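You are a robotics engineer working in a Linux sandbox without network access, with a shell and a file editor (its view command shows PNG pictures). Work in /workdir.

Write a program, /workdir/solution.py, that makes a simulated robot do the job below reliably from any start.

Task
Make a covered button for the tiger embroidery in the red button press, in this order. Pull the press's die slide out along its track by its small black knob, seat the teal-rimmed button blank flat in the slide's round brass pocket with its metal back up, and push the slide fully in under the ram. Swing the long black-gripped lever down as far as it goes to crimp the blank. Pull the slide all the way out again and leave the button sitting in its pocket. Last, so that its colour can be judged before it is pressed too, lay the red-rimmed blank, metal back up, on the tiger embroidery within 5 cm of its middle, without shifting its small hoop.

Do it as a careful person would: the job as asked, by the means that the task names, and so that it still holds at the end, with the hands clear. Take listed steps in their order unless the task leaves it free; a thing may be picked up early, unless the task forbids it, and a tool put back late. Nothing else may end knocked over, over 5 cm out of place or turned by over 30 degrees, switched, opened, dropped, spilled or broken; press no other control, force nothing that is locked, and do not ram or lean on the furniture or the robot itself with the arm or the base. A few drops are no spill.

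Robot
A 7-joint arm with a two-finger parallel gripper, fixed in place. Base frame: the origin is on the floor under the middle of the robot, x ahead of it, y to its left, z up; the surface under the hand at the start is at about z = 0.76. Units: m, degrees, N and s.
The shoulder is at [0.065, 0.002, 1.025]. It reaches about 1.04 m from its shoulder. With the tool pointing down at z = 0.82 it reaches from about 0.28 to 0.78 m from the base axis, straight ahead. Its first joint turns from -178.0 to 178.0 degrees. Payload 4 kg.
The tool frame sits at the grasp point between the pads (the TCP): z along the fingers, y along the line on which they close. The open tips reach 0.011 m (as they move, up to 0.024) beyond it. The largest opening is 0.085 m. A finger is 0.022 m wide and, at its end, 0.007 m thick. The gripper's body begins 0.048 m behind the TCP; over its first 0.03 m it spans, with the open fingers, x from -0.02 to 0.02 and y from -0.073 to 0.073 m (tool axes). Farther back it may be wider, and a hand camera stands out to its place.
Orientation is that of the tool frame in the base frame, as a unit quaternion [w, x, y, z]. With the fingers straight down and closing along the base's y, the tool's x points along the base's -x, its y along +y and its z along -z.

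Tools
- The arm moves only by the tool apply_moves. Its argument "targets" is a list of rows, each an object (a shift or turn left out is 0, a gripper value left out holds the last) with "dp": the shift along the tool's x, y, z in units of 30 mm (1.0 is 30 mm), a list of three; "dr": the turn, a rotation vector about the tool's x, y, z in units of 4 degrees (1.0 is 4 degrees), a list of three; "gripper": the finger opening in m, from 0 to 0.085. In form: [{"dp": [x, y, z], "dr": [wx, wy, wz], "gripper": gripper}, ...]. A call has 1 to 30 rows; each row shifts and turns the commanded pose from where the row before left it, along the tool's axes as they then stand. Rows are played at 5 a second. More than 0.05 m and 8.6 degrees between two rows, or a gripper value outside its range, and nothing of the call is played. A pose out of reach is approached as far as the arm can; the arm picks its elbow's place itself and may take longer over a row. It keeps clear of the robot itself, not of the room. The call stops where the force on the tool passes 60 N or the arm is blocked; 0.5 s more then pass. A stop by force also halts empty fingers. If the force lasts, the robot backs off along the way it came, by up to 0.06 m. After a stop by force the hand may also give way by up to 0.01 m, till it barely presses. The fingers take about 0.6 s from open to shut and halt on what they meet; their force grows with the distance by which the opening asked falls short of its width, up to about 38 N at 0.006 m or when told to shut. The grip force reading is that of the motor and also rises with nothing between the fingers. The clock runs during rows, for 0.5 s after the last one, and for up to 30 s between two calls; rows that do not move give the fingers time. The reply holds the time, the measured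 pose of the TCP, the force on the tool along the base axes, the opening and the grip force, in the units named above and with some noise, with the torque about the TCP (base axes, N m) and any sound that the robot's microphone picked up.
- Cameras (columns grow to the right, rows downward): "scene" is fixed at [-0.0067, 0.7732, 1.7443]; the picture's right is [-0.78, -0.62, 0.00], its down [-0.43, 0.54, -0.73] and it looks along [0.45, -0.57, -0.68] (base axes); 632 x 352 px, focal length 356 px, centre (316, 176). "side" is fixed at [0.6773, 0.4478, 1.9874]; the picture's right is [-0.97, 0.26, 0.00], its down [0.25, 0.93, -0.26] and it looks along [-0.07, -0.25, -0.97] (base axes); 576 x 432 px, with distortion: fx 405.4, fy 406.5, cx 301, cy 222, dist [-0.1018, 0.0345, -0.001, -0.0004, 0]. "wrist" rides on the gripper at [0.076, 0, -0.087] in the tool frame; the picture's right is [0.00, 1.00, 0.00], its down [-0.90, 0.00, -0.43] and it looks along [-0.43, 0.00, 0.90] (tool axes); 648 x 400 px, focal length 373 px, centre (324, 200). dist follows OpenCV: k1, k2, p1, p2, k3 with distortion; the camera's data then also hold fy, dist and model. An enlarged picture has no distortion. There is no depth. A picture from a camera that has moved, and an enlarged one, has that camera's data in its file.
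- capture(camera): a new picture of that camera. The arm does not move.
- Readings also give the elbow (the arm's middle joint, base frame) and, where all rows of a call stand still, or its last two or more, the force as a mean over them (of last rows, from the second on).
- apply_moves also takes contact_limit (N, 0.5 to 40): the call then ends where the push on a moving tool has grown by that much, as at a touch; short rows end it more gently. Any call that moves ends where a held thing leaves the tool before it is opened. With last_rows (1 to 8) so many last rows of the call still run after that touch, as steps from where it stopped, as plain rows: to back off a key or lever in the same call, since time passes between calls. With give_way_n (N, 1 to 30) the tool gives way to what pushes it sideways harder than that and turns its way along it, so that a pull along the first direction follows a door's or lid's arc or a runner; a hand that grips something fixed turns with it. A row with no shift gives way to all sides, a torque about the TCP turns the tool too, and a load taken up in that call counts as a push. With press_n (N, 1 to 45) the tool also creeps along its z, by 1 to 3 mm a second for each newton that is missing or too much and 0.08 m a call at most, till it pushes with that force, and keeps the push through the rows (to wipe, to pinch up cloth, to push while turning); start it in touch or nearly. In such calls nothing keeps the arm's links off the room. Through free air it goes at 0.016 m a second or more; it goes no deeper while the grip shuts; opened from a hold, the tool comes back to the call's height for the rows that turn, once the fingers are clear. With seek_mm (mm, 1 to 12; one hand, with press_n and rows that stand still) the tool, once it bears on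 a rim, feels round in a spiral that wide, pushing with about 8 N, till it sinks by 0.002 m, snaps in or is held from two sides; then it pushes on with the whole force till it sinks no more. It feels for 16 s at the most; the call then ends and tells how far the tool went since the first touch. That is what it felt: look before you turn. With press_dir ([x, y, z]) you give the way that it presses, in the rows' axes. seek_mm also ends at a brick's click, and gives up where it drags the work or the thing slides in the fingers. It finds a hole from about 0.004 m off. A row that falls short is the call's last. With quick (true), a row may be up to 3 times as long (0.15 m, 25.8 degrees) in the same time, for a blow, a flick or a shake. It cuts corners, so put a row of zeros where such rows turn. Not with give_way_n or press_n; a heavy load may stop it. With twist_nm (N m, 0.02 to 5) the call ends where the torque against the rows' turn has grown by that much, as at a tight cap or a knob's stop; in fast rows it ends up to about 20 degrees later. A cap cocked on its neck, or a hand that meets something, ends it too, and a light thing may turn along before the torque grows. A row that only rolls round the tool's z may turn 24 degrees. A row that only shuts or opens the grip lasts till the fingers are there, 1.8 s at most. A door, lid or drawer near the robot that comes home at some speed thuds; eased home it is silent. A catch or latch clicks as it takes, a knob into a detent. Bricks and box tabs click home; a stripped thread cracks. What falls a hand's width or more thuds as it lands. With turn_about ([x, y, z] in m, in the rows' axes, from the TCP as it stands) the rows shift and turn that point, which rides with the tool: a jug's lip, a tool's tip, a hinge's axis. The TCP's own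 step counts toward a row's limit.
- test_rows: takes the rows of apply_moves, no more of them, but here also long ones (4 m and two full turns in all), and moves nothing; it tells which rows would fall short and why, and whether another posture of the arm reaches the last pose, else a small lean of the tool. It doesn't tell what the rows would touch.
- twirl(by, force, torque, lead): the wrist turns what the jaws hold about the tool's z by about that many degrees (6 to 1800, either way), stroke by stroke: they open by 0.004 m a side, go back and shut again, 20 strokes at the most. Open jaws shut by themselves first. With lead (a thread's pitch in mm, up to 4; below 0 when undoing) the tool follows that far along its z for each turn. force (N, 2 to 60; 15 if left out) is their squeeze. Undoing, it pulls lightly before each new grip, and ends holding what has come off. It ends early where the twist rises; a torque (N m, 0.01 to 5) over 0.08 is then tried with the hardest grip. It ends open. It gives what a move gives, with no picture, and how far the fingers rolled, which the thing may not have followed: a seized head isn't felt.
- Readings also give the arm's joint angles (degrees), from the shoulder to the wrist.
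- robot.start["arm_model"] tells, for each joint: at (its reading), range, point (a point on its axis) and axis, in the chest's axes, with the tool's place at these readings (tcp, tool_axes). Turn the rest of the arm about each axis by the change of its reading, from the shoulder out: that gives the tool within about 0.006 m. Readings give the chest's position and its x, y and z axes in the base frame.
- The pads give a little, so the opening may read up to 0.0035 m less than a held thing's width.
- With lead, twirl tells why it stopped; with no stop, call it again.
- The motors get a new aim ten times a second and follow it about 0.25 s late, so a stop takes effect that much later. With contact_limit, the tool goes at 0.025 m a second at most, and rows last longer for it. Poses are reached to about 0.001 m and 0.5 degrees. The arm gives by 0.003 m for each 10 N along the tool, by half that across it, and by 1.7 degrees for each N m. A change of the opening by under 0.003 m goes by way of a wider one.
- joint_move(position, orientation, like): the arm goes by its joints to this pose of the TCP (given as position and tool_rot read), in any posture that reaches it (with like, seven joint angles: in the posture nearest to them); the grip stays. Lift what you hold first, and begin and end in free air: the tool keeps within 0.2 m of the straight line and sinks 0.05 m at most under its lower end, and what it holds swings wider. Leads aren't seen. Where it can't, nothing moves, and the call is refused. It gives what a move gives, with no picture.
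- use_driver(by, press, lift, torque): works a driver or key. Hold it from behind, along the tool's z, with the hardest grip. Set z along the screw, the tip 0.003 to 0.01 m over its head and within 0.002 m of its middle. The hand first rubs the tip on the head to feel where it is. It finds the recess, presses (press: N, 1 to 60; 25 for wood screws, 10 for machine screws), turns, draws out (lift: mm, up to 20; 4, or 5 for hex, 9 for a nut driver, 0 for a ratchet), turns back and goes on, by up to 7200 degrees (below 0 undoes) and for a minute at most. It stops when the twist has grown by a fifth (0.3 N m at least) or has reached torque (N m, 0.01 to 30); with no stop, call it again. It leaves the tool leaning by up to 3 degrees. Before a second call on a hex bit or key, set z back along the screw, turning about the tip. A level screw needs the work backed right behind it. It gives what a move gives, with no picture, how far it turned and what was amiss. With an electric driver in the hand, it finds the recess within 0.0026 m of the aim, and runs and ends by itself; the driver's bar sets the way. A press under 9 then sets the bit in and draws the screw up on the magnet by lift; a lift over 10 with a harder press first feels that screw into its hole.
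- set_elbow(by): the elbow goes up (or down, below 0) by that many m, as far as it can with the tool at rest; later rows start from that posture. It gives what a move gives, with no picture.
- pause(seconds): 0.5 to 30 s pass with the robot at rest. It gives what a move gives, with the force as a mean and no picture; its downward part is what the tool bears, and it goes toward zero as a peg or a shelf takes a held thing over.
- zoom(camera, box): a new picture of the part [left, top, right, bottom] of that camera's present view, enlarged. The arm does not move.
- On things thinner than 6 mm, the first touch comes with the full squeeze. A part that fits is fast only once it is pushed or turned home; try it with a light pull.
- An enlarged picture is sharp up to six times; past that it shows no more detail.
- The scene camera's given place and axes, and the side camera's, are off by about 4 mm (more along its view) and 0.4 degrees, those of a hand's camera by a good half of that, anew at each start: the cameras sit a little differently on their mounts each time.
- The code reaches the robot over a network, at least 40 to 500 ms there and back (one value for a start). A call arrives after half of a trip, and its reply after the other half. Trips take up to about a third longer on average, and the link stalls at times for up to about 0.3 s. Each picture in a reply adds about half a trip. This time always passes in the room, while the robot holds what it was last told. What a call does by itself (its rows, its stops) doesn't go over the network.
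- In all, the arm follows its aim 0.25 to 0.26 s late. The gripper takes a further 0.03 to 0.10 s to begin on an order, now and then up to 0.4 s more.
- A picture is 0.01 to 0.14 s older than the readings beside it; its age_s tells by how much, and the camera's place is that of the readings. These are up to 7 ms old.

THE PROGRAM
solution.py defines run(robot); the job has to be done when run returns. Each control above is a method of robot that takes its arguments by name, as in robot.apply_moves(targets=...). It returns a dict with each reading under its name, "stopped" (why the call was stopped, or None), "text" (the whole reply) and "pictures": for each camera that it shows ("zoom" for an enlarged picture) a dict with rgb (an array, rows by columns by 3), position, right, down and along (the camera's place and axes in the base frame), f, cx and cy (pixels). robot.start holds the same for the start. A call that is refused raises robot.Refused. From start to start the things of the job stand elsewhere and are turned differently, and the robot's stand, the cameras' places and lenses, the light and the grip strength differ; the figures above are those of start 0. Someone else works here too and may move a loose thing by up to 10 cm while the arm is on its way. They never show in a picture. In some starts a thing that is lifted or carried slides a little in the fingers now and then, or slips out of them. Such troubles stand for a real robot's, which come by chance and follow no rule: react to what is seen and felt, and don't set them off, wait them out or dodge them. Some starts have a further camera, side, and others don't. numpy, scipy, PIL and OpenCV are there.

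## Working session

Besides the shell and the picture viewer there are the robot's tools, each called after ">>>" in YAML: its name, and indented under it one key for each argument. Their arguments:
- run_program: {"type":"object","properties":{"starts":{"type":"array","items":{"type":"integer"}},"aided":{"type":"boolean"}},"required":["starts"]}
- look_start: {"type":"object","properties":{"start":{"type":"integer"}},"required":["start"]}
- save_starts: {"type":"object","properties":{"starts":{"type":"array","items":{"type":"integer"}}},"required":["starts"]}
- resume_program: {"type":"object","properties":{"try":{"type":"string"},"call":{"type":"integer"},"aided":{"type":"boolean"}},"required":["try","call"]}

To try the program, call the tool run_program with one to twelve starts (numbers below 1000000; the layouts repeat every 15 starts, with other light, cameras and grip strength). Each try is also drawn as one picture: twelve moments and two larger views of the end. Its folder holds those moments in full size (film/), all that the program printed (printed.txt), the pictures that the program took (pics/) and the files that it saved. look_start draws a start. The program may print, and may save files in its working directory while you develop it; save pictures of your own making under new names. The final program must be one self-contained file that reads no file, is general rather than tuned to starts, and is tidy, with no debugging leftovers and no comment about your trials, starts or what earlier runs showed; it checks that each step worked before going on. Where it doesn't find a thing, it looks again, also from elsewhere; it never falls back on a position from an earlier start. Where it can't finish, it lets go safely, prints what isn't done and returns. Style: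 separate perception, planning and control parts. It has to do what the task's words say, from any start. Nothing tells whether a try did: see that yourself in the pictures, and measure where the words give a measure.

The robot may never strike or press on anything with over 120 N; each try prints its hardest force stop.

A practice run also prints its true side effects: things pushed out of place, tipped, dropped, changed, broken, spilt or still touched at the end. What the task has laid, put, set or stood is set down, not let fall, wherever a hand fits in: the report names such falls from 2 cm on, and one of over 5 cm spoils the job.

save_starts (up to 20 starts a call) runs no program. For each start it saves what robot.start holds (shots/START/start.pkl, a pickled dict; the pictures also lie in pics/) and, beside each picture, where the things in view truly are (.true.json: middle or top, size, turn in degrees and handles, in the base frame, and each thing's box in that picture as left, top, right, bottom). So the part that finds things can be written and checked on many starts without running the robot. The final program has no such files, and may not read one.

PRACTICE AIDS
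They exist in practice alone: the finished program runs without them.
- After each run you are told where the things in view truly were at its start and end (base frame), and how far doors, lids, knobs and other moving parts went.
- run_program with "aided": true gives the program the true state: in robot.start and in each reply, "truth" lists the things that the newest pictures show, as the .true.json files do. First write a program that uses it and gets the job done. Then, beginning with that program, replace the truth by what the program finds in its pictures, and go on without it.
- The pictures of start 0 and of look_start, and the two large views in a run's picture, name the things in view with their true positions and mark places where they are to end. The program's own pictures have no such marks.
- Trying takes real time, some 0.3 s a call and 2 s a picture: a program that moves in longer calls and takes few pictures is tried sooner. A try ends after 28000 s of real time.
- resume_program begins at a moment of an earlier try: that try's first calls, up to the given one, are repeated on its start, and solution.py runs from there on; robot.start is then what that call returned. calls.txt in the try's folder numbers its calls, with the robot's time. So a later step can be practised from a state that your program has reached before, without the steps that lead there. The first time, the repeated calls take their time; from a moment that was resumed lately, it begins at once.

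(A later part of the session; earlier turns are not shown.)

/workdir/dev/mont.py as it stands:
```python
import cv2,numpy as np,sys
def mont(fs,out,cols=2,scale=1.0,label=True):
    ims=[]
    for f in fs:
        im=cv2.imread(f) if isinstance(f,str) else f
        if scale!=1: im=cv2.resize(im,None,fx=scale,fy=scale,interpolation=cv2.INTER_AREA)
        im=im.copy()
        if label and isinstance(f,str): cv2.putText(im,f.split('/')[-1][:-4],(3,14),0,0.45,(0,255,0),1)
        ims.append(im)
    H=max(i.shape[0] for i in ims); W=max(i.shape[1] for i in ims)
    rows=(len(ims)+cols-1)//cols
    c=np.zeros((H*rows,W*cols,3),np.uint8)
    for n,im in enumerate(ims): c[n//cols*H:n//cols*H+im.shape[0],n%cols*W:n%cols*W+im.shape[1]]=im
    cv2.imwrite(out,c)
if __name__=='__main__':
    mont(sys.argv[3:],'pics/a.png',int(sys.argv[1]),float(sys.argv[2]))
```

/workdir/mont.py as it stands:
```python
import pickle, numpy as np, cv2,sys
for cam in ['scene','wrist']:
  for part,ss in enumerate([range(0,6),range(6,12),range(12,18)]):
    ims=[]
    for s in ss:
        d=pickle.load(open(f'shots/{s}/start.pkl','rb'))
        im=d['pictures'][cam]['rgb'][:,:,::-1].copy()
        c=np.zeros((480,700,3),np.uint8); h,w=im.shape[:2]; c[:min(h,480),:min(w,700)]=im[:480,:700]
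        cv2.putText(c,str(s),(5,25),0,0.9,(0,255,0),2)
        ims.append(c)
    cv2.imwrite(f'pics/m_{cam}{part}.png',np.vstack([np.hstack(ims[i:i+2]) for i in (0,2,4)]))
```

```bash
cd /workdir && cat src/h_job* ; cat build.py; cat dev/hooks.py; cat dev/resume.py; cat dev/pic.py
```

```text
# ======================================================================================
# The job
# ======================================================================================

COLOURS = ("teal", "red")
CRIMP_FORCE = 30.0          # N, at the lever's grip
RELEASE_GAP = 0.0035        # over the embroidery: pressing on it would make the light hoop slide
MOST_SETBACKS = 6           # in one step


class Job:
    """The steps of the job, and what is known of the things."""

    def __init__(self, robot):
        self.arm = Arm(robot)
        self.eye = Eye(self.arm)
        self.setbacks = 0       # in the present step
        self.press = None
        self.sightings = []     # of the press's bolts
        self.travel = None      # of the slide
        self.places = {}        # where the press, the blanks and the hoop were last seen
        self.overviews = []
        self.held = None        # the blank in the fingers, in the tool frame
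        self.colour = None      # of that blank
        self.source = None      # the pose in which a blank was last taken from the table
        self.tried = []         # the headings of the grasps that have failed since then

    def steps(self):
        return [("find the press", self.find_press),
                ("pull the slide out", lambda: self.move_slide(SLIDE_TRAVEL)),
                ("seat the teal blank in the pocket", self.seat_blank),
                ("push the slide in", lambda: self.move_slide(0.0)),
                ("crimp the blank", self.crimp),
                ("pull the slide out again", self.present_button),
                ("lay the red blank on the embroidery", self.lay_blank)]

    def go(self, options, purpose):
        legs = self.arm.reach(options, self.press)
        if legs is None:
            raise JobError(f"the arm has no way to {purpose}")
        return legs[0]

    def go_to_view(self, poses):
        """Go to the first of these poses that suits the arm; after each setback, begin one further on."""
        first = self.setbacks % len(poses)
        return self.arm.reach(in_order([pose] for pose in poses[first:] + poses[:first]), self.press) is not None

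    # Looking for things

    def search(self, names):
        """Look the table over until these things have been seen."""
        for pose in survey_poses(1 if azimuth(self.arm.pose.p) > 0 else -1):
            if all(name in self.places for name in names):
                return
            if self.go_to_view([pose]):
                self.note(self.eye.look())

    def note(self, view):
        """Keep the places of the things in a picture from high up that are not known yet."""
        self.overviews = [view] + self.overviews[:5]
        if self.press is None and (press := spot_press(view)):
            self.press, self.places["press"] = press, press.origin
        if "hoop" not in self.places and (hoop := spot_hoop(view)) is not None:
            self.places["hoop"] = hoop
        for colour in COLOURS:
            if colour not in self.places and (blank := self.confirm_blank(view, colour)):
                self.places[colour] = blank.foot

    def confirm_blank(self, view, colour, hints=()):
        """The blank of this colour in the present view, if an enlarged picture bears it out."""
        for place in [*spot_blanks(view, colour)[:2], *hints]:
            close = self.eye.zoom(place, 0.08)
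            if blank := find_blank(close, colour, place):
                return grounded(close, blank, 0.006 if self.press and self.press.covers(blank.back) else HOVER)
        return None

    def look_again(self, name):
        """Forget where a thing was, and look for it round there from higher up."""
        if self.go_to_view(views_from_above(self.places.pop(name), 0.52)):
            self.note(self.eye.look())

    def place_of(self, name):
        self.search([name])
        if name not in self.places:
            raise JobError(f"the {name}{' blank' * (name in COLOURS)} is not to be seen")
        return self.places[name]

    # The press

    def find_press(self):
        self.search(["press", "hoop", *COLOURS])
        self.place_of("press")
        for poses in reversed(press_views(self.press)):
            if self.go_to_view(poses):
                view = self.eye.look()
                if not self.sightings:
                    self.press = match_press(view, self.press.origin, 0.02, self.press.heading + np.arange(-6, 7),
                                             0.0015) or self.press
                self.refine_press(view)
        if len(self.sightings) < 6:
            self.press, self.sightings = None, []
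            del self.places["press"]
            raise JobError("too few of the press's bolts are to be seen")

    def refine_press(self, view):
        self.sightings += find_bolts(view, self.press, 0.005 if len(self.sightings) > 2 else 0.011)
        if len(self.sightings) > 2:
            self.press, self.eye.mount = fit_press(self.press, self.sightings)
            view.camera = view.stated.remounted(self.eye.mount)

    def look_at_slide(self):
        if not self.go_to_view(slide_views(self.press)):
            raise JobError("the arm has no way to look at the slide")
        view = self.eye.look()
        self.refine_press(view)
        self.travel = slide_travel(view, self.press)
        if self.travel is None:
            raise JobError("the slide is not to be seen")

    def move_slide(self, goal):
        """Take the slide by its knob to one end of its track."""
        arm = self.arm
        if self.travel is None:
            self.look_at_slide()
        hold = knob_pose(self.press, self.travel)
        beyond = knob_pose(self.press, goal + np.copysign(0.006, goal - SLIDE_TRAVEL / 2))
        front = before_press(self.press, hold.R)
        self.go(in_order([[front, hold, beyond]]), "the slide's knob")
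        self.travel = None
        arm.grip(HALF_OPEN)
        arm.move([backed_off(hold, 0.03)])
        arm.move([hold], 0.005, contact_limit=8)
        arm.settle(hold)
        arm.grip(SHUT)
        if not arm.holds(KNOB_WIDTH):
            raise JobError("the fingers missed the knob")
        at_stop = arm.feel(beyond, 8, 0.005)
        arm.grip(HALF_OPEN)
        arm.move([backed_off(arm.pose, 0.05), front])
        self.look_at_slide()
        if not at_stop or abs(self.travel - goal) > 0.003:
            raise JobError("the slide is not at the end of its track")

    def crimp(self, force=CRIMP_FORCE):
        """Swing the lever down until it stops on the blank, press on, and lead it back up."""
        arm, press = self.arm, self.press
        legs = {side: lever_leg(press, side) for side in (1, -1)}
        leg = self.go(in_order(legs.values()), "the lever")
        side = 1 if leg is legs[1] else -1
        front, near, hold = leg[:3]
        arm.grip(0.06)
        arm.move([near])
        arm.move([hold], 0.01, contact_limit=10)
        arm.settle(hold)
        arm.grip(SHUT)
        if not arm.holds(LEVER_WIDTH):
            raise JobError("the fingers missed the lever")
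        angle, push = 0, 0.0
        for goal in (30, 55, 70, 78, 82, 84, 86, 88, *range(89, 104)):
            self.swing(angle, goal, side)
            angle, push = goal, arm.force @ turn("z", press.heading) @ turn("y", -goal)[:, 0]
            if push > force:
                break
        reached = lever_angle(press, arm.pose)
        self.swing(angle, 3, side)
        arm.grip(0.06)
        arm.move([backed_off(arm.pose, 0.10), front])
        if push <= force or reached < 76:
            raise JobError("the lever did not come down to its stop")

    def swing(self, start, goal, side):
        poses = [lever_pose(self.press, angle, side) for angle in np.linspace(start, goal, 2 + abs(goal - start) // 3)]
        self.arm.move(poses[1:], start=poses[0])

    def pocket_state(self):
        """What the present view shows flat in the pocket: "blank", "button" or None."""
        seat = self.press.pocket(self.travel) + BACK_HEIGHT * UP
        view = self.eye.zoom(seat, 0.055)
        blank = find_blank(view, "teal", seat)
        if blank is None or blank.tilt > 8 or apart(at_level(view, blank, seat[2]).back, seat) > 0.0035:
            return None
        return "button" if is_crimped(view, blank) else "blank"

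    def present_button(self):
        self.move_slide(SLIDE_TRAVEL)
        state = self.pocket_state()
        if state == "blank":
            self.move_slide(0.0)
            self.crimp(1.25 * CRIMP_FORCE)
            self.move_slide(SLIDE_TRAVEL)
            state = self.pocket_state()
        if state != "button":
            raise JobError("there is no crimped button in the pocket")

    # The blanks

    def look_down_on(self, colour):
        """The blank where it lies now, and the picture from above that shows it."""
        for _ in range(4):
            place = self.place_of(colour)
            view = self.eye.look() if self.go_to_view(blank_views(self.press, place)) else None
            blank = view and self.confirm_blank(view, colour, [place])
            if blank is None:
                self.look_again(colour)
                continue
            self.places[colour] = blank.foot
            if apart(blank.foot, place) < 0.04:
                return blank, view
        raise JobError(f"the {colour} blank is not where it was seen")

    def pick_up(self, colour, tilt, onward):
        """Take a blank from wherever it lies, in a hold with which the arm can follow the onward leg."""
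        arm, press = self.arm, self.press
        arm.grip(WIDE_OPEN)
        blank, view = self.look_down_on(colour)
        arm.grip(HALF_OPEN)
        if press.covers(blank.foot):
            leg = grasp_leg(blank, press.heading, tilt)
            options = in_order([[before_press(press, leg[0].R), *leg]])
        else:
            options = grasp_options(FreeSpace(view, blank, self.overviews), blank, tilt, arm.pose, onward, self.tried)
        *approach, grasp = self.go(options, f"the {colour} blank")
        arm.move(approach[1:], 0.015)
        view = self.eye.zoom(blank.back, 0.06)
        seen = find_blank(view, colour, blank.back)
        if seen is None or apart(seen.back, blank.back) > 0.015:
            raise JobError(f"the {colour} blank is no longer where it was")
        self.tried.append(heading_of(grasp.R))
        self.close_on(colour, grounded(view, seen, 0.006), heading_of(grasp.R), tilt)
        self.tried = []
        if self.source is None or not press.covers(blank.foot):
            self.source = arm.pose
        arm.move(approach[::-1], 0.01)

    def close_on(self, colour, blank, heading, tilt):
        """Lower the fingers round a blank, shut them, and see how they hold it."""
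        arm = self.arm
        opening, grasps = grasps_for(blank, heading, tilt, self.press.pocket(self.travel))
        arm.grip(opening)
        for grasp in grasps:
            above = shifted(grasp, 0.014 * UP)
            arm.move([above], 0.005, contact_limit=4)
            arm.settle(above)
            if not arm.feel(grasp, 3, 0.003):
                arm.settle(grasp)
            if arm.pose.p[2] < grasp.p[2] + 0.003:
                break
        else:
            raise JobError("the fingers met something beside the blank")
        arm.grip(SHUT)
        view = self.eye.zoom(blank.back, 0.04)
        seen = find_blank(view, colour, blank.back)
        if seen is None or not arm.holds(2 * BLANK_RADIUS):
            raise JobError(f"the fingers missed the {colour} blank")
        self.held = at_level(view, seen, blank.back[2])._replace(normal=blank.normal).held_by(arm.pose)
        self.colour = colour

    def check_hold(self):
        """See where the blank sits in the fingers now; tells whether it showed."""
        expected = self.held.carried_to(self.arm.pose)
        view = self.eye.zoom(expected.back, 0.045)
        seen = find_blank(view, self.colour, expected.back)
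        if not self.arm.holds(2 * BLANK_RADIUS):
            raise JobError(f"the {self.colour} blank has slipped")
        if seen:
            unmoved = at_level(view, seen, expected.back[2])._replace(normal=expected.normal)
            moved = apart(unmoved.back, expected.back) > 0.001 or seen.normal @ expected.normal < np.cos(np.radians(6))
            self.held = (seen if moved else unmoved).held_by(self.arm.pose)
        return bool(seen)

    def set_down(self, foot, heading, clearance):
        """Lower the held blank to a place, gently over the last clearance and only until a touch, and let go."""
        arm, seen = self.arm, self.check_hold()
        for height in (0.025, clearance):
            arm.move([shifted(laying_pose(self.held, foot, heading), height * UP)], 0.005, contact_limit=4)
            seen |= self.check_hold()
        if not seen:
            raise JobError(f"the {self.colour} blank is not to be seen in the fingers")
        laying = laying_pose(self.held, foot, heading)
        arm.settle(shifted(laying, clearance * UP))
        arm.feel(at_height(arm.pose, laying.p[2]), 2.5, 0.001)
        arm.grip(HALF_OPEN)
        self.places[self.colour], self.held = foot, None
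        arm.move([shifted(arm.pose, HOVER * UP)], 0.01)

    def seat_blank(self):
        if self.travel is None or self.travel < SLIDE_TRAVEL - 0.004:
            self.move_slide(SLIDE_TRAVEL)
        press = self.press
        tilt = least_tilt(self.arm.kinematics, press.pocket(SLIDE_TRAVEL), press.heading)
        self.pick_up("teal", tilt, lambda held: pocket_leg(press, held))
        _, hover, _ = self.go(in_order([pocket_leg(press, self.held)]), "the pocket")
        self.arm.move([hover], 0.015)
        view = self.eye.look()
        self.refine_press(view)
        self.travel = slide_travel(view, self.press) or self.travel
        self.set_down(self.press.pocket(self.travel), self.press.heading, POCKET_RIM - POCKET_FLOOR + 0.004)
        if not self.pocket_state():
            self.stand_back()
            self.look_at_slide()
            if not self.pocket_state():
                raise JobError("the teal blank does not lie flat in the pocket")

    def come_to_hoop(self):
        """Bring the held blank over the hoop; returns the hoop's middle."""
        for _ in range(4):
            hoop = self.place_of("hoop")
            self.go(in_order(hoop_leg(hoop, self.held, spin) for spin in (30, -30, 50, -50)), "the hoop")
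            seen = spot_hoop(self.eye.look())
            if seen is None:
                self.look_again("hoop")
                continue
            self.places["hoop"] = seen
            if apart(seen, hoop) < 0.025:
                return seen
        raise JobError("the hoop is not where it was seen")

    def lay_blank(self):
        arm, hoop = self.arm, self.place_of("hoop")
        tilt = least_tilt(arm.kinematics, hoop, azimuth(hoop) + 30)
        self.pick_up("red", tilt, lambda held: hoop_leg(hoop, held, 30))
        hoop = self.come_to_hoop()
        lookout, heading = arm.pose, heading_of(arm.pose.R)
        arm.move([shifted(laying_pose(self.held, hoop, heading), HOVER * UP)], 0.015)
        self.set_down(hoop + RELEASE_GAP * UP, heading, 0.006)
        blank = find_blank(self.eye.zoom(hoop, 0.09), "red", hoop + BACK_HEIGHT * UP)
        arm.move([lookout])
        hoop = spot_hoop(self.eye.look())
        if blank is None:
            blank, _ = self.look_down_on("red")
        if hoop is None:
            self.look_again("hoop")
        else:
            self.places["hoop"] = hoop
        if blank.tilt > 25 or apart(blank.back, self.place_of("hoop")) > 0.035:
            raise JobError("the red blank does not lie on the embroidery")

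    # After a mishap, and at the end

    def stand_back(self):
        self.arm.play(way_out(self.arm.pose, self.press), 0.015)

    def let_go(self):
        """Empty the hand and bring it clear. A blank goes back to where it came from, or else straight down."""
        arm = self.arm
        if self.held and arm.grips():
            self.stand_back()
            with suppress(JobError):
                arm.reach(in_order([[shifted(self.source, HOVER * UP), self.source]]), self.press)
        if self.held and arm.grips():
            arm.feel(at_height(arm.pose, self.source.p[2]), 2.5, 0.003)
        if self.held:
            self.places[self.colour], self.held = at_height(arm.pose, TABLE_Z).p, None
        if arm.readings["finger_force"] > 5.0:
            arm.grip(max(HALF_OPEN, min(arm.readings["opening"] + 0.01, WIDE_OPEN)))
        self.stand_back()


def run(robot):
    job = Job(robot)
    steps = job.steps()
    while steps and job.setbacks < MOST_SETBACKS:
        name, step = steps[0]
        try:
            step()
            print(f"Done: {name}.")
            steps, job.setbacks = steps[1:], 0
        except JobError as error:
            print(f"Setback ({name}): {error}.")
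            job.setbacks += 1
            job.let_go()
    job.stand_back()
    for name, _ in steps:
        print(f"Not done: {name}.")
import sys,glob
s=''.join(open(f).read() for f in sorted(glob.glob('/workdir/src/[a-z]_*.py')))
for f in sys.argv[1:]: s+=open('/workdir/dev/'+f+'.py').read()
open('/workdir/solution.py','w').write(s); compile(s,'solution.py','exec'); print(len(s.splitlines()),'lines')


# ---- development hooks ----
import builtins as _b, time as _t
np.set_printoptions(suppress=True, precision=1, linewidth=220)
_log = open('log.txt', 'w')
def LOG(*a): _b.print(*a, file=_log, flush=True)
def print(*a):
    LOG('>>', *a)
    if not a[0].startswith('Done'): _b.print(*a)
_call = Arm.call
_n = [0]; TRUTH = []
def _logged(self, control, **k):
    r = _call(self, control, **k); _n[0] += 1
    ex = {a: b for a, b in k.items() if a not in ('targets', 'camera', 'position', 'orientation', 'like')}
    if 'targets' in k: ex['n'] = len(k['targets']); ex.update({'g': t['gripper'] for t in k['targets'] if 'gripper' in t})
    LOG('%3d %5.1f %s' % (_n[0], r['time'], control[:7]), ex, np.array(r['position']) * 1000, 'F', r['ft_force'], 'o', r['opening'], r['finger_force'], (r['stopped'] or '')[:130].replace('the force on the tool changed by as much as was asked; the commanded pose now lies on the row', 'TOUCH'), *[(a, b) for a, b in r.items() if 'sound' in a or 'hear' in a])
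    if control in ('capture', 'zoom') and 'truth' in r:
        LOG('      truth', [(t['name'][:9], t.get('now', None), t.get('centre'), t.get('tilt')) for t in r['truth'] if t['name'] in ('button blank', 'die slide', 'tiger embroidery hoop')])
        TRUTH.append((_n[0], r['truth']))
        import pickle; pickle.dump(TRUTH, open('truth.pkl', 'wb'))
    return r
Arm.call = _logged
def _show(v):
    if isinstance(v, Blank): return 'Blank%s tilt %.1f' % (v.back * 1000, v.tilt)
    if isinstance(v, Press): return 'Press%s %.2f' % (v.origin * 1000, v.heading)
    if isinstance(v, np.ndarray): return str(v * 1000) if v.shape != (6,) else '%s %s' % (v[:3] * 1000, np.round(v[3:] * 100))
    if isinstance(v, float): return '%.4f' % v
    if isinstance(v, (list, tuple)): return '[' + ', '.join(_show(x) for x in v[:4]) + ']'
    return str(v)
def _wrap(name):
    f = globals()[name]
    def g(*a, **k):
        v = f(*a, **k); LOG('      ', name, *[x for x in a if isinstance(x, str)], _show(v)); return v
    globals()[name] = g
for _name in ('spot_press', 'spot_hoop', 'spot_blanks', 'find_blank', 'grounded', 'fit_press', 'slide_travel', 'least_tilt', 'lever_angle', 'is_crimped'): _wrap(_name)
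_choose = choose_route
def choose_route(kin, joints, options, press):
    t0 = _t.time(); options = list(options); v = _choose(kin, joints, options, press)
    if len(options) > 20: LOG('       costs', ' '.join('%d:%.1f' % (heading_of(o[1][0][0].R), o[0]) for o in options[::2]))
    LOG('       route', None if v is None else ('cost %.2f' % v[0].cost, v[0].posture, 'option', [i for i, o in enumerate(options) if o[1] is v[1]], 'heading %.0f' % heading_of(v[1][0][0].R)), '%.1fs' % (_t.time() - t0), 'q', joints)
    return v

_check = Job.check_hold
def _ch(self):
    before = self.held; r = _check(self)
    LOG('       held', before.back * 1000, before.normal * 100, '->', self.held.back * 1000, self.held.normal * 100); return r
Job.check_hold = _ch

# ---- resume support ----
MODEL0={'arm_model': {'at': [107.38, -28.06, 68.73, 81.29, 27.39, 107.53, 147.67], 'range': [[-175.0, 175.0], [-126.0, 126.0], [-175.0, 175.0], [2.0, 145.0], [-175.0, 175.0], [-117.0, 117.0], [-175.0, 175.0]], 'point': [[0.06, 0.0, -0.1284], [0.0651, 0.0016, 0.0], [0.1008, -0.0909, 0.1856], [0.1266, -0.1811, 0.3741], [0.2908, -0.0706, 0.4399], [0.376, -0.0165, 0.4719], [0.3761, -0.0163, 0.3045]], 'axis': [[0.0, 0.0, 1.0], [-0.9543, -0.2988, 0.0], [-0.1406, 0.4489, -0.8824], [-0.5919, 0.6764, 0.4384], [-0.8058, -0.5092, -0.3023], [-0.5341, 0.8454, -0.0002], [-0.001, -0.0004, 1.0]], 'slides': [False, False, False, False, False, False, False], 'tcp': [0.3763, -0.0163, 0.1624], 'tool_axes': [[-1.0, 0.0008, -0.001], [0.0008, 1.0, 0.0004], [0.001, 0.0004, -1.0]]}, 'chest position': [0.0001, -0.0001, 1.0248], 'chest axes': [[1.0, 0.0, 0.0], [0.0, 1.0, 0.0], [0.0, 0.0, 1.0]]}

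_K = Kinematics.__init__
Kinematics.__init__ = lambda self, start: _K(self, start if 'arm_model' in start else MODEL0)
def truth(job, name): return [t for t in job.arm.readings['truth'] if t['name'] == name]
import sys,glob,re
# list picture files in order with the call numbers of the log
run=sys.argv[1]
calls=[int(l.split()[0]) for l in open(run+'/log.txt') if re.match(r'\s*\d+\s+[\d.]+ (capture|zoom)',l)]
pics=sorted(f for f in glob.glob(run+'/pics/*.png') if '/000_' not in f)
m=dict(zip(calls,pics))
print(' '.join(m[int(n)] for n in sys.argv[2:]))
```

```bash
cd /workdir && ls runs/019_start47 runs/019_start48; grep -n '>>' runs/019_start47/log.txt; tail -40 runs/019_start48/log.txt | cut -c1-260
```

```text
runs/019_start47:
calls.txt
film
film.png
log.txt
pics
printed.txt
solution.py
truth.pkl

runs/019_start48:
calls.txt
film
film.png
log.txt
pics
printed.txt
solution.py
truth.pkl
47:>> Done: find the press.
72:>> Done: pull the slide out.
106:>> Setback (seat the teal blank in the pocket): the arm was stopped (stopped in row 23: the held thing left the tool; the commanded pose is now the measured one).
178:>> Done: seat the teal blank in the pocket.
198:>> Done: push the slide in.
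225:>> Done: crimp the blank.
245:>> Done: pull the slide out again.
280:>> Setback (lay the red blank on the embroidery): the arm was stopped (stopped in row 12: the held thing left the tool; the commanded pose is now the measured one).
324:>> Setback (lay the red blank on the embroidery): the red blank is no longer where it was.
344:>> Setback (lay the red blank on the embroidery): the red blank is no longer where it was.
398:>> Setback (lay the red blank on the embroidery): the red blank is no longer where it was.
453:>> Setback (lay the red blank on the embroidery): the red blank is not where it was seen.
523:>> Setback (lay the red blank on the embroidery): the red blank is not where it was seen.
526:>> Not done: lay the red blank on the embroidery.
       route ('cost 0.00', None, 'option', [13], 'heading -115') 0.1s q [-41.7  -3.6  11.1 125.7  -5.3  32.8  12.8]
118 206.1 apply_m {'n': 28} [ 324.7 -308.7  832.7] F [0.3, 0.1, -0.2] o 0.0402 0.1 
119 206.1 zoom {'box': [207, 111, 430, 249]} [ 324.7 -308.7  832.7] F [0.3, 0.1, -0.2] o 0.0402 0.1 
      truth [('die slide', 0.08, [0.41, -0.678, 0.78], None), ('button bl', None, [0.416, -0.685, 0.793], 0), ('button bl', None, [0.322, -0.309, 0.767], 0), ('tiger emb', None, [0.687, 0.019, 0.767], 0), ('button bl', None, [0.499, -0.555, 0.767], 0)]
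       find_blank red Blank[ 323.3 -309.3  769.6] tilt 0.6
       grounded Blank[ 323.1 -309.7  769. ] tilt 0.0
120 207.2 apply_m {'n': 1, 'g': 0.04} [ 324.5 -308.8  833. ] F [0.5, -0.2, -0.2] o 0.0402 0.1 
121 209.2 apply_m {'contact_limit': 4, 'n': 7} [ 322.5 -307.8  798.6] F [-0.3, -1.2, -0.5] o 0.0402 0.0 
122 209.9 apply_m {'n': 1} [ 323.6 -307.3  800. ] F [-0.1, 0.0, 0.0] o 0.0402 0.1 
123 210.7 apply_m {'n': 1} [ 323.9 -308.1  800.1] F [0.8, -0.2, -0.3] o 0.0402 0.0 
124 213.1 apply_m {'contact_limit': 3, 'n': 5} [ 323.6 -308.   786. ] F [0.2, 0.5, -0.9] o 0.0402 0.0 
125 214.1 apply_m {'n': 1, 'g': 0.0} [ 323.5 -308.   786.2] F [0.0, -0.1, 0.5] o 0.0285 22.8 
126 214.1 zoom {'box': [230, 201, 422, 320]} [ 323.5 -308.   786.2] F [0.0, -0.1, 0.5] o 0.0285 22.8 
      truth [('die slide', 0.08, [0.41, -0.678, 0.78], None), ('button bl', None, [0.416, -0.685, 0.793], 0), ('button bl', None, [0.323, -0.31, 0.767], 2), ('tiger emb', None, [0.687, 0.019, 0.767], 0), ('button bl', None, [0.499, -0.555, 0.767], 0)]
       find_blank red Blank[ 323.5 -312.   768.1] tilt 1.7
127 216.1 apply_m {'n': 5} [ 321.8 -308.5  830.8] F [0.5, 0.7, -0.4] o 0.0285 22.9 
       route ('cost 0.00', None, 'option', [0], 'heading 31') 0.0s q [-34.5  29.2   5.6 117.4  23.2  32.   84.8]
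128 222.8 apply_m {'n': 30} [608.5 -50.5 931.1] F [0.7, 0.1, -0.5] o 0.0285 22.7 
129 225.4 apply_m {'n': 6} [661.8  -3.  916.2] F [0.3, 0.4, 0.1] o 0.0285 22.7 
130 225.4 capture {} [661.8  -3.  916.2] F [0.3, 0.4, 0.1] o 0.0285 22.7 
      truth [('die slide', 0.08, [0.41, -0.678, 0.78], None), ('button bl', None, [0.416, -0.685, 0.793], 0), ('button bl', None, [0.663, -0.002, 0.899], 6), ('tiger emb', None, [0.687, 0.019, 0.767], 0)]
       spot_hoop [687.3  15.9 772. ]
131 228.2 apply_m {'n': 6} [686.7  13.3 845. ] F [0.2, -0.5, -1.1] o 0.0285 22.7 
132 228.2 zoom {'box': [222, 196, 437, 328]} [686.7  13.3 845. ] F [0.2, -0.5, -1.1] o 0.0285 22.7 
      truth [('die slide', 0.08, [0.41, -0.678, 0.78], None), ('button bl', None, [0.416, -0.685, 0.793], 0), ('button bl', None, [0.688, 0.014, 0.828], 6), ('tiger emb', None, [0.687, 0.019, 0.767], 0)]
       find_blank red Blank[688.1  15.2 829.7] tilt 5.7
       held [ 2.   1.6 17.3] [-25.7   0.1 -96.6] -> [ 1.9  0.9 15.3] [-22.7  -9.5 -96.9]
133 229.8 apply_m {'contact_limit': 4, 'n': 4} [686.1  12.8 825.5] F [-0.2, -0.6, 0.9] o 0.0285 22.5 
134 229.8 zoom {'box': [218, 198, 436, 333]} [686.1  12.8 825.5] F [-0.2, -0.6, 0.9] o 0.0285 22.5 
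      truth [('die slide', 0.08, [0.41, -0.678, 0.78], None), ('button bl', None, [0.416, -0.685, 0.793], 0), ('button bl', None, [0.687, 0.014, 0.809], 6), ('tiger emb', None, [0.687, 0.019, 0.767], 0)]
       find_blank red Blank[687.   14.8 810.1] tilt 5.5
       held [ 1.9  0.9 15.3] [-22.7  -9.5 -96.9] -> [ 1.8  1.2 15.3] [-22.7  -9.5 -96.9]
135 231.4 apply_m {'contact_limit': 4, 'n': 4} [687.   12.1 807.9] F [0.7, 0.7, -0.4] o 0.0285 22.4 
136 231.4 zoom {'box': [219, 199, 437, 333]} [687.   12.1 807.9] F [0.7, 0.7, -0.4] o 0.0285 22.4 
      truth [('die slide', 0.08, [0.41, -0.678, 0.78], None), ('button bl', None, [0.416, -0.685, 0.793], 0), ('button bl', None, [0.688, 0.013, 0.791], 6), ('tiger emb', None, [0.687, 0.019, 0.767], 0)]
       find_blank red Blank[686.9  13.1 793.5] tilt 6.0
       held [ 1.8  1.2 15.3] [-22.7  -9.5 -96.9] -> [ 2.1  0.9 15.3] [-22.7  -9.5 -96.9]
137 232.5 apply_m {'n': 1} [687.4  14.  806.9] F [-0.8, 0.0, -1.0] o 0.0285 22.6 
138 234.5 apply_m {'contact_limit': 2.5, 'n': 7} [687.1  14.3 799.2] F [0.2, -1.1, -0.2] o 0.0285 22.8 
139 234.9 apply_m {'n': 1, 'g': 0.04} [687.2  14.9 799.7] F [0.9, -0.2, 1.3] o 0.04 0.1 stopped in row 1: the simulation cannot go on; the commanded pose is now the measured one
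```

View /workdir/runs/019_start48/film.png

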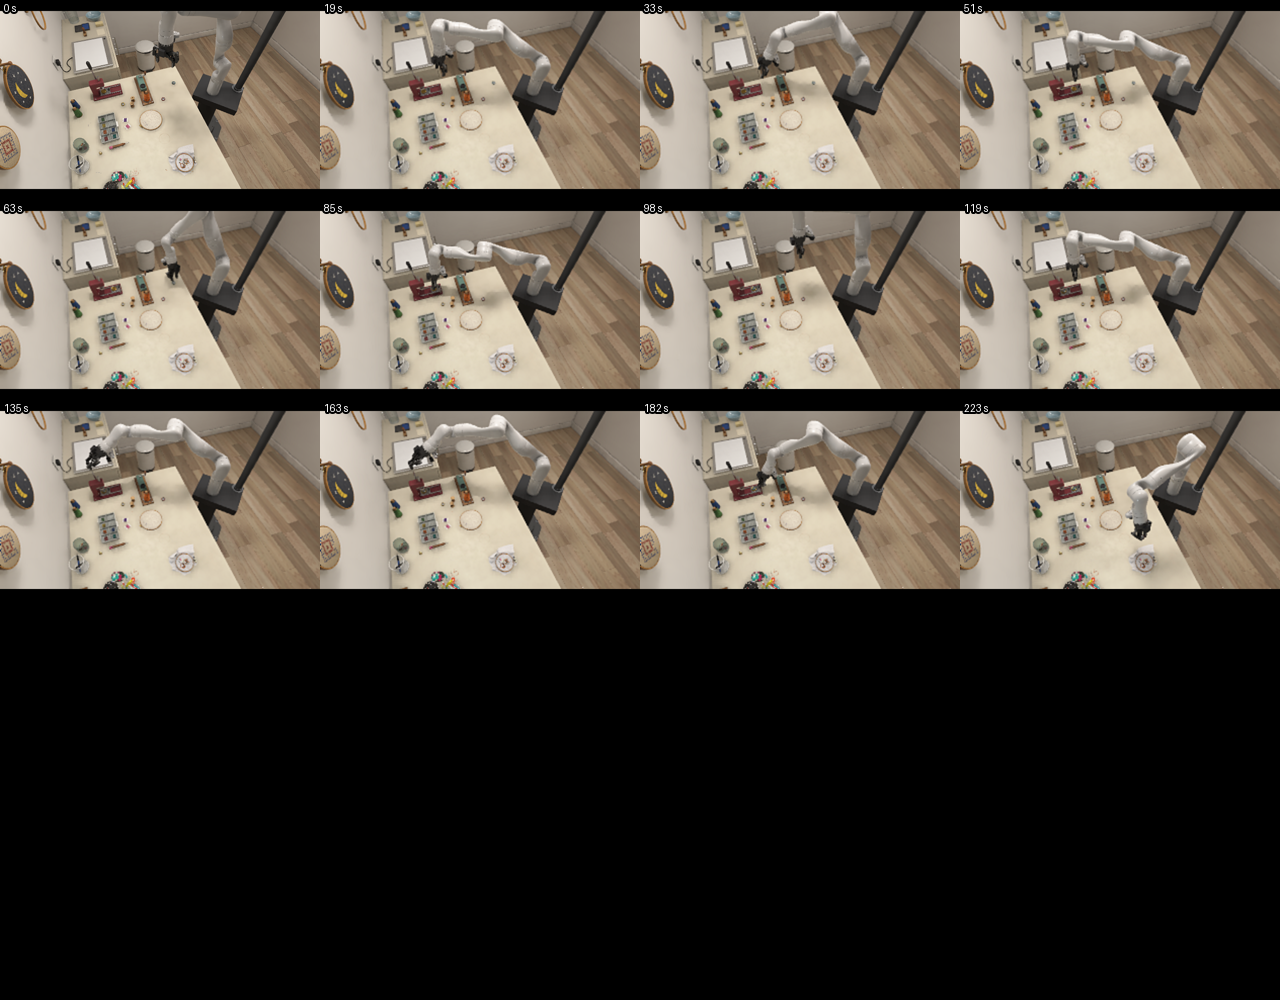

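```bash
cd /workdir && sed -n 246,400p runs/019_start47/log.txt | cut -c1-330 | sed -e "s/('die slide[^)]*), //" | grep -v costs
```

```text
       least_tilt 15.0000
133 233.1 apply_m {'n': 1, 'g': 0.085} [747.4  10.  913. ] F [0.0, -0.7, 0.5] o 0.0851 0.1  ('heard', 'thud')
       route ('cost 0.00', None, 'option', [0], 'heading -135') 0.0s q [-15.5  58.6 -48.2  50.5  43.1  74.4 159.3]
134 239.1 apply_m {'n': 26} [316.8 320.2 997. ] F [0.4, -1.2, -0.2] o 0.0851 0.0  ('heard', 'thud')
135 239.1 capture {} [316.8 320.2 997. ] F [0.4, -1.2, -0.2] o 0.0851 0.0  ('heard', 'thud')
      truth [('button bl', None, [0.78, 0.01, 0.793], 0), ('button bl', None, [0.342, 0.348, 0.767], 0), ('tiger emb', None, [0.563, 0.591, 0.767], 0)]
       spot_blanks red [[341.3 347.2 769. ]]
136 239.1 zoom {'box': [251, 150, 393, 237]} [316.8 320.2 997. ] F [0.4, -1.2, -0.2] o 0.0851 0.0  ('heard', 'thud')
      truth [('button bl', None, [0.78, 0.01, 0.793], 0), ('button bl', None, [0.342, 0.348, 0.767], 0), ('tiger emb', None, [0.563, 0.591, 0.767], 0)]
       find_blank red Blank[340.7 347.9 766. ] tilt 2.6
       grounded Blank[340.7 347.8 769. ] tilt 0.0
137 241.0 apply_m {'n': 1, 'g': 0.04} [316.2 320.6 996.9] F [0.9, 1.1, 0.1] o 0.0397 0.1  ('heard', 'thud')
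       route ('cost 0.00', None, 'option', [9], 'heading -135') 0.1s q [ 25.9   3.  -29.3 119.9  10.5  32.7 -17. ]
138 244.4 apply_m {'n': 12} [343.5 347.1 831.3] F [0.6, -0.6, -0.9] o 0.0397 0.0  ('heard', 'thud')
139 244.4 zoom {'box': [204, 110, 431, 250]} [343.5 347.1 831.3] F [0.6, -0.6, -0.9] o 0.0397 0.0  ('heard', 'thud')
      truth [('button bl', None, [0.78, 0.01, 0.793], 0), ('button bl', None, [0.342, 0.348, 0.767], 0), ('tiger emb', None, [0.563, 0.591, 0.767], 0), ('button bl', None, [0.745, 0.16, 0.767], 0)]
       find_blank red Blank[340.1 347.6 768.1] tilt 1.2
       grounded Blank[340.6 348.1 769. ] tilt 0.0
140 245.4 apply_m {'n': 1, 'g': 0.04} [343.6 347.  831.6] F [0.0, 0.2, -0.3] o 0.0397 0.0  ('heard', 'thud')
141 247.5 apply_m {'contact_limit': 4, 'n': 7} [341.1 350.7 799.1] F [-0.1, 0.3, 0.7] o 0.0397 0.1  ('heard', 'thud')
142 248.3 apply_m {'n': 1} [341.9 350.5 799.3] F [0.1, -0.5, 0.7] o 0.0397 0.0  ('heard', 'thud')
143 249.1 apply_m {'n': 1} [342.  349.3 800.3] F [-0.6, -0.4, -0.1] o 0.0397 0.1  ('heard', 'thud')
144 250.7 apply_m {'contact_limit': 3, 'n': 5} [341.5 348.8 786.9] F [-0.6, -0.3, -0.4] o 0.0397 0.1  ('heard', 'thud')
145 251.5 apply_m {'n': 1} [342.5 349.6 786.8] F [0.8, -0.5, -0.3] o 0.0397 0.0  ('heard', 'thud')
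146 252.3 apply_m {'n': 1} [342.5 349.6 786.9] F [-0.6, 0.0, -1.0] o 0.0397 0.0  ('heard', 'thud')
147 253.1 apply_m {'n': 1} [342.  349.9 785.8] F [-0.5, 0.2, -0.4] o 0.0397 0.2  ('heard', 'thud')
148 254.2 apply_m {'n': 1, 'g': 0.0} [342.  349.8 785.9] F [-0.1, 0.5, 0.3] o 0.0288 41.0  ('heard', 'thud')
149 254.2 zoom {'box': [229, 204, 421, 323]} [342.  349.8 785.9] F [-0.1, 0.5, 0.3] o 0.0288 41.0  ('heard', 'thud')
      truth [('button bl', None, [0.78, 0.01, 0.793], 0), ('button bl', None, [0.341, 0.349, 0.767], 1), ('tiger emb', None, [0.563, 0.591, 0.767], 0), ('button bl', None, [0.745, 0.16, 0.767], 0)]
       find_blank red Blank[335.9 345.8 765.2] tilt 1.6
150 256.0 apply_m {'n': 5} [342.3 349.  830.7] F [-0.6, -0.6, -0.3] o 0.0288 40.5  ('heard', 'thud')
       route ('cost 0.00', None, 'option', [0], 'heading 76') 0.0s q [ 36.   46.1 -24.3  86.1  15.9  66.7 -19. ]
151 259.0 apply_m {'n': 28} [407.9 411.4 930.1] F [-0.7, -0.5, 0.6] o 0.0001 33.2 stopped in row 12: the held thing left the tool; the commanded pose is now the measured one ('heard', 'thud')
>> Setback (lay the red blank on the embroidery): the arm was stopped (stopped in row 12: the held thing left the tool; the commanded pose is now the measured one).
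152 260.2 apply_m {'n': 1, 'g': 0.04} [407.9 411.2 929.7] F [0.3, 0.9, 0.1] o 0.0401 0.0  ('heard', 'thud')
153 261.8 apply_m {'n': 5} [419.9 410.6 978.2] F [0.3, -0.5, 0.0] o 0.0401 0.1  ('heard', 'thud')
       least_tilt 15.0000
154 263.0 apply_m {'n': 1, 'g': 0.085} [419.9 410.6 978. ] F [-0.7, -0.4, -0.4] o 0.0853 0.1  ('heard', 'thud')
       route ('cost 0.00', None, 'option', [0], 'heading 175') 0.0s q [ 35.6  45.3 -17.   54.8   0.3  91.3 -49.5]
155 265.7 apply_m {'n': 10} [377.1 414.6 999.2] F [0.4, 0.7, 0.4] o 0.0853 0.1  ('heard', 'thud')
156 265.7 capture {} [377.1 414.6 999.2] F [0.4, 0.7, 0.4] o 0.0853 0.1  ('heard', 'thud')
      truth [('button bl', None, [0.78, 0.01, 0.793], 0), ('button bl', None, [0.583, 0.439, 0.772], 34), ('tiger emb', None, [0.563, 0.591, 0.767], 0)]
       spot_blanks red [[581.2 438.9 769. ], [576.7 612.9 769. ]]
157 265.7 zoom {'box': [210, 0, 351, 87]} [377.1 414.6 999.2] F [0.4, 0.7, 0.4] o 0.0853 0.1  ('heard', 'thud')
      truth [('button bl', None, [0.78, 0.01, 0.793], 0), ('button bl', None, [0.583, 0.439, 0.772], 34), ('tiger emb', None, [0.563, 0.591, 0.767], 0)]
       find_blank red None
158 265.7 zoom {'box': [22, 0, 163, 86]} [377.1 414.6 999.2] F [0.4, 0.7, 0.4] o 0.0853 0.1  ('heard', 'thud')
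      truth [('button bl', None, [0.78, 0.01, 0.793], 0), ('button bl', None, [0.583, 0.439, 0.772], 34), ('tiger emb', None, [0.563, 0.591, 0.767], 0)]
       find_blank red None
159 265.7 zoom {'box': [256, 158, 393, 243]} [377.1 414.6 999.2] F [0.4, 0.7, 0.4] o 0.0853 0.1  ('heard', 'thud')
      truth [('button bl', None, [0.78, 0.01, 0.793], 0), ('button bl', None, [0.583, 0.439, 0.772], 34), ('tiger emb', None, [0.563, 0.591, 0.767], 0)]
       find_blank red None
       route ('cost 0.00', None, 'option', [0], 'heading 175') 0.0s q [ 63.1  25.   -5.   89.2  30.5  61.1 -85.6]
160 269.4 apply_m {'n': 10} [ 377.8  412.  1168.6] F [-0.2, -0.8, 0.0] o 0.0853 0.0  ('heard', 'thud')
161 269.4 capture {} [ 377.8  412.  1168.6] F [-0.2, -0.8, 0.0] o 0.0853 0.0  ('heard', 'thud')
      truth [('button bl', None, [0.78, 0.01, 0.793], 0), ('button bl', None, [0.583, 0.439, 0.772], 34), ('tiger emb', None, [0.563, 0.591, 0.767], 0)]
       spot_blanks red [[583.3 437.5 769. ], [575.8 614.5 769. ], [559.3 583.  769. ]]
162 269.4 zoom {'box': [239, 42, 347, 109]} [ 377.8  412.  1168.6] F [-0.2, -0.8, 0.0] o 0.0853 0.0  ('heard', 'thud')
      truth [('button bl', None, [0.78, 0.01, 0.793], 0), ('button bl', None, [0.583, 0.439, 0.772], 34), ('tiger emb', None, [0.563, 0.591, 0.767], 0)]
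       find_blank red Blank[580.8 438.6 776.3] tilt 32.0
       grounded Blank[583.3 439.  769. ] tilt 0.0
       route ('cost 0.00', None, 'option', [0], 'heading 167') 0.0s q [ 62.8  20.9  -5.8  63.8  26.6  87.6 -72.2]
163 273.0 apply_m {'n': 10} [553.5 446.1 997.4] F [0.0, 0.5, -0.5] o 0.0853 0.1  ('heard', 'thud')
164 273.0 capture {} [553.5 446.1 997.4] F [0.0, 0.5, -0.5] o 0.0853 0.1  ('heard', 'thud')
      truth [('button bl', None, [0.78, 0.01, 0.793], 0), ('button bl', None, [0.583, 0.439, 0.772], 34), ('tiger emb', None, [0.563, 0.591, 0.767], 0)]
       spot_blanks red [[582.6 438.7 769. ]]
165 273.0 zoom {'box': [254, 156, 396, 243]} [553.5 446.1 997.4] F [0.0, 0.5, -0.5] o 0.0853 0.1  ('heard', 'thud')
      truth [('button bl', None, [0.78, 0.01, 0.793], 0), ('button bl', None, [0.583, 0.439, 0.772], 34), ('tiger emb', None, [0.563, 0.591, 0.767], 0)]
       find_blank red Blank[582.4 439.7 774.2] tilt 33.2
       grounded Blank[582.3 439.7 769. ] tilt 0.0
166 274.9 apply_m {'n': 1, 'g': 0.04} [552.7 446.1 997.5] F [-0.4, 0.4, -0.2] o 0.0405 0.1  ('heard', 'thud')
       route ('cost 0.00', None, 'option', [58], 'heading 110') 0.1s q [ 51.9  43.3  -1.2  56.5  25.2  70.8 -72.3]
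167 279.9 apply_m {'n': 20} [582.1 437.1 832.4] F [0.1, 0.7, 0.1] o 0.0405 0.0  ('heard', 'thud')
168 279.9 zoom {'box': [208, 111, 433, 250]} [582.1 437.1 832.4] F [0.1, 0.7, 0.1] o 0.0405 0.0  ('heard', 'thud')
      truth [('button bl', None, [0.78, 0.01, 0.793], 0), ('button bl', None, [0.583, 0.439, 0.772], 34), ('tiger emb', None, [0.563, 0.591, 0.767], 0)]
       find_blank red Blank[616.4 358.9 893. ] tilt 0.0
>> Setback (lay the red blank on the embroidery): the red blank is no longer where it was.
169 282.5 apply_m {'n': 8} [586.5 426.3 929.5] F [0.5, -0.1, 0.6] o 0.0405 0.0  ('heard', 'thud')
       least_tilt 15.0000
170 283.7 apply_m {'n': 1, 'g': 0.085} [586.6 426.5 929.3] F [0.4, -0.6, 0.5] o 0.0852 0.0  ('heard', 'thud')
       route ('cost 0.00', None, 'option', [0], 'heading -93') 0.0s q [  29.2   55.4   -9.7   41.8   -6.7   79.6 -103.6]
171 289.6 apply_m {'n': 26} [580.2 407.7 998.9] F [0.1, 0.7, 0.0] o 0.0852 0.2  ('heard', 'thud')
172 289.6 capture {} [580.2 407.7 998.9] F [0.1, 0.7, 0.0] o 0.0852 0.2  ('heard', 'thud')
      truth [('button bl', None, [0.78, 0.01, 0.793], 0), ('button bl', None, [0.583, 0.439, 0.772], 34), ('tiger emb', None, [0.563, 0.591, 0.767], 0)]
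       spot_blanks red [[582.3 438.1 769. ]]
173 289.6 zoom {'box': [252, 155, 394, 243]} [580.2 407.7 998.9] F [0.1, 0.7, 0.0] o 0.0852 0.2  ('heard', 'thud')
      truth [('button bl', None, [0.78, 0.01, 0.793], 0), ('button bl', None, [0.583, 0.439, 0.772], 34), ('tiger emb', None, [0.563, 0.591, 0.767], 0)]
       find_blank red Blank[581.3 438.6 776. ] tilt 32.8
       grounded Blank[581.3 438.5 769. ] tilt 0.0
174 291.4 apply_m {'n': 1, 'g': 0.04} [580.2 407.8 999. ] F [0.4, -0.2, 0.0] o 0.0404 0.1  ('heard', 'thud')
       route ('cost 0.00', None, 'option', [58], 'heading 110') 0.1s q [  9.7  47.2 -43.7  60.1  13.   64.2  45.5]
175 297.9 apply_m {'n': 28} [583.2 437.  832.8] F [0.6, 0.0, 1.5] o 0.0404 0.1  ('heard', 'thud')
176 297.9 zoom {'box': [215, 109, 439, 248]} [583.2 437.  832.8] F [0.6, 0.0, 1.5] o 0.0404 0.1  ('heard', 'thud')
      truth [('button bl', None, [0.78, 0.01, 0.793], 0), ('button bl', None, [0.583, 0.439, 0.772], 34), ('tiger emb', None, [0.563, 0.591, 0.767], 0)]
       find_blank red Blank[616.6 337.8 894.2] tilt 0.0
>> Setback (lay the red blank on the embroidery): the red blank is no longer where it was.
177 300.3 apply_m {'n': 8} [585.9 424.6 930.2] F [-0.6, 0.5, -0.5] o 0.0404 0.0  ('heard', 'thud')
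       least_tilt 15.0000
178 301.6 apply_m {'n': 1, 'g': 0.085} [585.9 424.8 929.9] F [-0.4, -1.0, -0.3] o 0.0848 0.2  ('heard', 'thud')
       route ('cost 0.00', None, 'option', [3], 'heading 77') 0.1s q [  28.9   55.   -10.    42.6   -6.5   79.  -103.4]
179 304.3 apply_m {'n': 10} [551.3 312.1 959.6] F [0.1, 0.4, -0.5] o 0.0848 0.1  ('heard', 'thud')
180 304.3 capture {} [551.3 312.1 959.6] F [0.1, 0.4, -0.5] o 0.0848 0.1  ('heard', 'thud')
      truth [('button bl', None, [0.78, 0.01, 0.793], 0), ('button bl', None, [0.583, 0.439, 0.772], 34), ('tiger emb', None, [0.563, 0.591, 0.767], 0)]
       spot_blanks red []
181 304.3 zoom {'box': [254, 158, 393, 243]} [551.3 312.1 959.6] F [0.1, 0.4, -0.5] o 0.0848 0.1  ('heard', 'thud')
      truth [('button bl', None, [0.78, 0.01, 0.793], 0), ('button bl', None, [0.583, 0.439, 0.772], 34), ('tiger emb', None, [0.563, 0.591, 0.767], 0)]
       find_blank red Blank[ 530.3  208.8 1021.7] tilt 0.0
       grounded Blank[ 530.3  208.8 1021.7] tilt 0.0
       route ('cost 0.00', None, 'option', [3], 'heading 61') 0.3s q [  23.7   34.3   -4.4   77.1  -10.3   59.5 -125.6]
182 309.5 apply_m {'n': 18} [ 466.9   92.7 1215.7] F [0.4, 0.4, -0.1] o 0.0848 0.1  ('heard', 'thud')
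183 309.5 capture {} [ 466.9   92.7 1215.7] F [0.4, 0.4, -0.1] o 0.0848 0.1  ('heard', 'thud')
      truth [('button bl', None, [0.78, 0.01, 0.793], 0), ('button bl', None, [0.583, 0.439, 0.772], 34), ('tiger emb', None, [0.563, 0.591, 0.767], 0)]
       spot_blanks red [[574.5 614.  769. ]]
184 309.5 zoom {'box': [343, 227, 451, 294]} [ 466.9   92.7 1215.7] F [0.4, 0.4, -0.1] o 0.0848 0.1  ('heard', 'thud')
      truth [('button bl', None, [0.78, 0.01, 0.793], 0), ('button bl', None, [0.583, 0.439, 0.772], 34), ('tiger emb', None, [0.563, 0.591, 0.767], 0)]
       find_blank red None
185 309.5 zoom {'box': [255, 157, 392, 241]} [ 466.9   92.7 1215.7] F [0.4, 0.4, -0.1] o 0.0848 0.1  ('heard', 'thud')
      truth [('button bl', None, [0.78, 0.01, 0.793], 0), ('button bl', None, [0.583, 0.439, 0.772], 34), ('tiger emb', None, [0.563, 0.591, 0.767], 0)]
       find_blank red None
       route None 0.1s q [   6.7    8.6    4.5   67.8  -13.6   95.6 -123.1]
       route ('cost 1.12', array([66.9, 15.1,  0. , 78.8, -0. , 86.1, -6.9]), 'option', [0], 'heading -120') 0.1s q [   6.7    8.6    4.5   67.8  -13.6   95.6 -123.1]
186 313.9 apply_m {'n': 10} [ 441.8   86.7 1100.8] F [0.3, 0.7, 0.5] o 0.0848 0.1  ('heard', 'thud')
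187 320.2 joint_m {} [ 225.3  389.7 1099.8] F [0.4, -0.6, 0.6] o 0.0848 0.0  ('heard', 'thud')
188 322.9 apply_m {'n': 10} [ 223.7  391.1 1319.2] F [0.5, -0.6, -0.3] o 0.0848 0.1  ('heard', 'thud')
189 322.9 capture {} [ 223.7  391.1 1319.2] F [0.5, -0.6, -0.3] o 0.0848 0.1  ('heard', 'thud')
      truth [('button bl', None, [0.78, 0.01, 0.793], 0), ('button bl', None, [0.583, 0.439, 0.772], 34), ('tiger emb', None, [0.563, 0.591, 0.767], 0)]
       spot_blanks red [[582.3 436.1 769. ], [574.8 613.1 769. ], [559.8 581.6 769. ]]
190 322.9 zoom {'box': [427, 108, 535, 174]} [ 223.7  391.1 1319.2] F [0.5, -0.6, -0.3] o 0.0848 0.1  ('heard', 'thud')
      truth [('button bl', None, [0.78, 0.01, 0.793], 0), ('button bl', None, [0.583, 0.439, 0.772], 34), ('tiger emb', None, [0.563, 0.591, 0.767], 0)]
       find_blank red Blank[577.1 437.6 781. ] tilt 32.5
       grounded Blank[583.4 438.2 769. ] tilt 0.0
       route ('cost 0.00', None, 'option', [0], 'heading -143') 0.0s q [64.3 -3.9 -6.5 68.8  5.4 82.  -9.9]
191 328.6 apply_m {'n': 18} [613.  457.4 999.6] F [-1.0, -0.4, 0.2] o 0.0848 0.1  ('heard', 'thud')
192 328.6 capture {} [613.  457.4 999.6] F [-1.0, -0.4, 0.2] o 0.0848 0.1  ('heard', 'thud')
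      truth [('button bl', None, [0.78, 0.01, 0.793], 0), ('button bl', None, [0.583, 0.439, 0.772], 34), ('tiger emb', None, [0.563, 0.591, 0.767], 0)]
       spot_blanks red [[580.8 438.2 769. ]]
193 328.6 zoom {'box': [249, 162, 389, 248]} [613.  457.4 999.6] F [-1.0, -0.4, 0.2] o 0.0848 0.1  ('heard', 'thud')
      truth [('button bl', None, [0.78, 0.01, 0.793], 0), ('button bl', None, [0.583, 0.439, 0.772], 34), ('tiger emb', None, [0.563, 0.591, 0.767], 0)]
       find_blank red Blank[582.6 439.8 776.4] tilt 29.2
       grounded Blank[580.8 438.5 769. ] tilt 0.0
194 330.5 apply_m {'n': 1, 'g': 0.04} [ 612.9  457.4 1000. ] F [0.5, -0.6, 0.0] o 0.0399 0.0  ('heard', 'thud')
       route ('cost 1.11', array([  41.9,   12.4,    0.1,   82.3,   -0. ,   85.2, -111.8]), 'option', [58], 'heading 110') 5.8s q [41.4 57.3  9.1 23.  -7.5 90.  -0.7]
195 340.8 apply_m {'n': 18} [ 358.5  269.7 1096.6] F [1.1, -0.1, 0.2] o 0.0399 0.0  ('heard', 'thud')
196 346.9 joint_m {} [ 360.1  270.1 1099.8] F [-0.1, -0.3, -0.5] o 0.0399 0.1  ('heard', 'thud')
197 351.5 apply_m {'n': 20} [583.5 437.4 833.5] F [-0.1, 0.8, 1.3] o 0.0399 0.1  ('heard', 'thud')
198 351.5 zoom {'box': [217, 109, 441, 247]} [583.5 437.4 833.5] F [-0.1, 0.8, 1.3] o 0.0399 0.1  ('heard', 'thud')
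      truth [('button bl', None, [0.78, 0.01, 0.793], 0), ('button bl', None, [0.583, 0.439, 0.772], 34), ('tiger emb', None, [0.563, 0.591, 0.767], 0)]
       find_blank red None
>> Setback (lay the red blank on the embroidery): the red blank is no longer where it was.
199 354.1 apply_m {'n': 8} [586.8 423.7 928.1] F [0.5, 0.7, 0.3] o 0.0399 0.0  ('heard', 'thud')
       least_tilt 15.0000
```

```bash
cd /workdir && python3 dev/mont.py 3 0.66 $(python3 dev/pic.py runs/019_start47 164 165 168 176 181 198) $(python3 dev/pic.py runs/019_start48 130 132 136)
```

```text
(no output)
```

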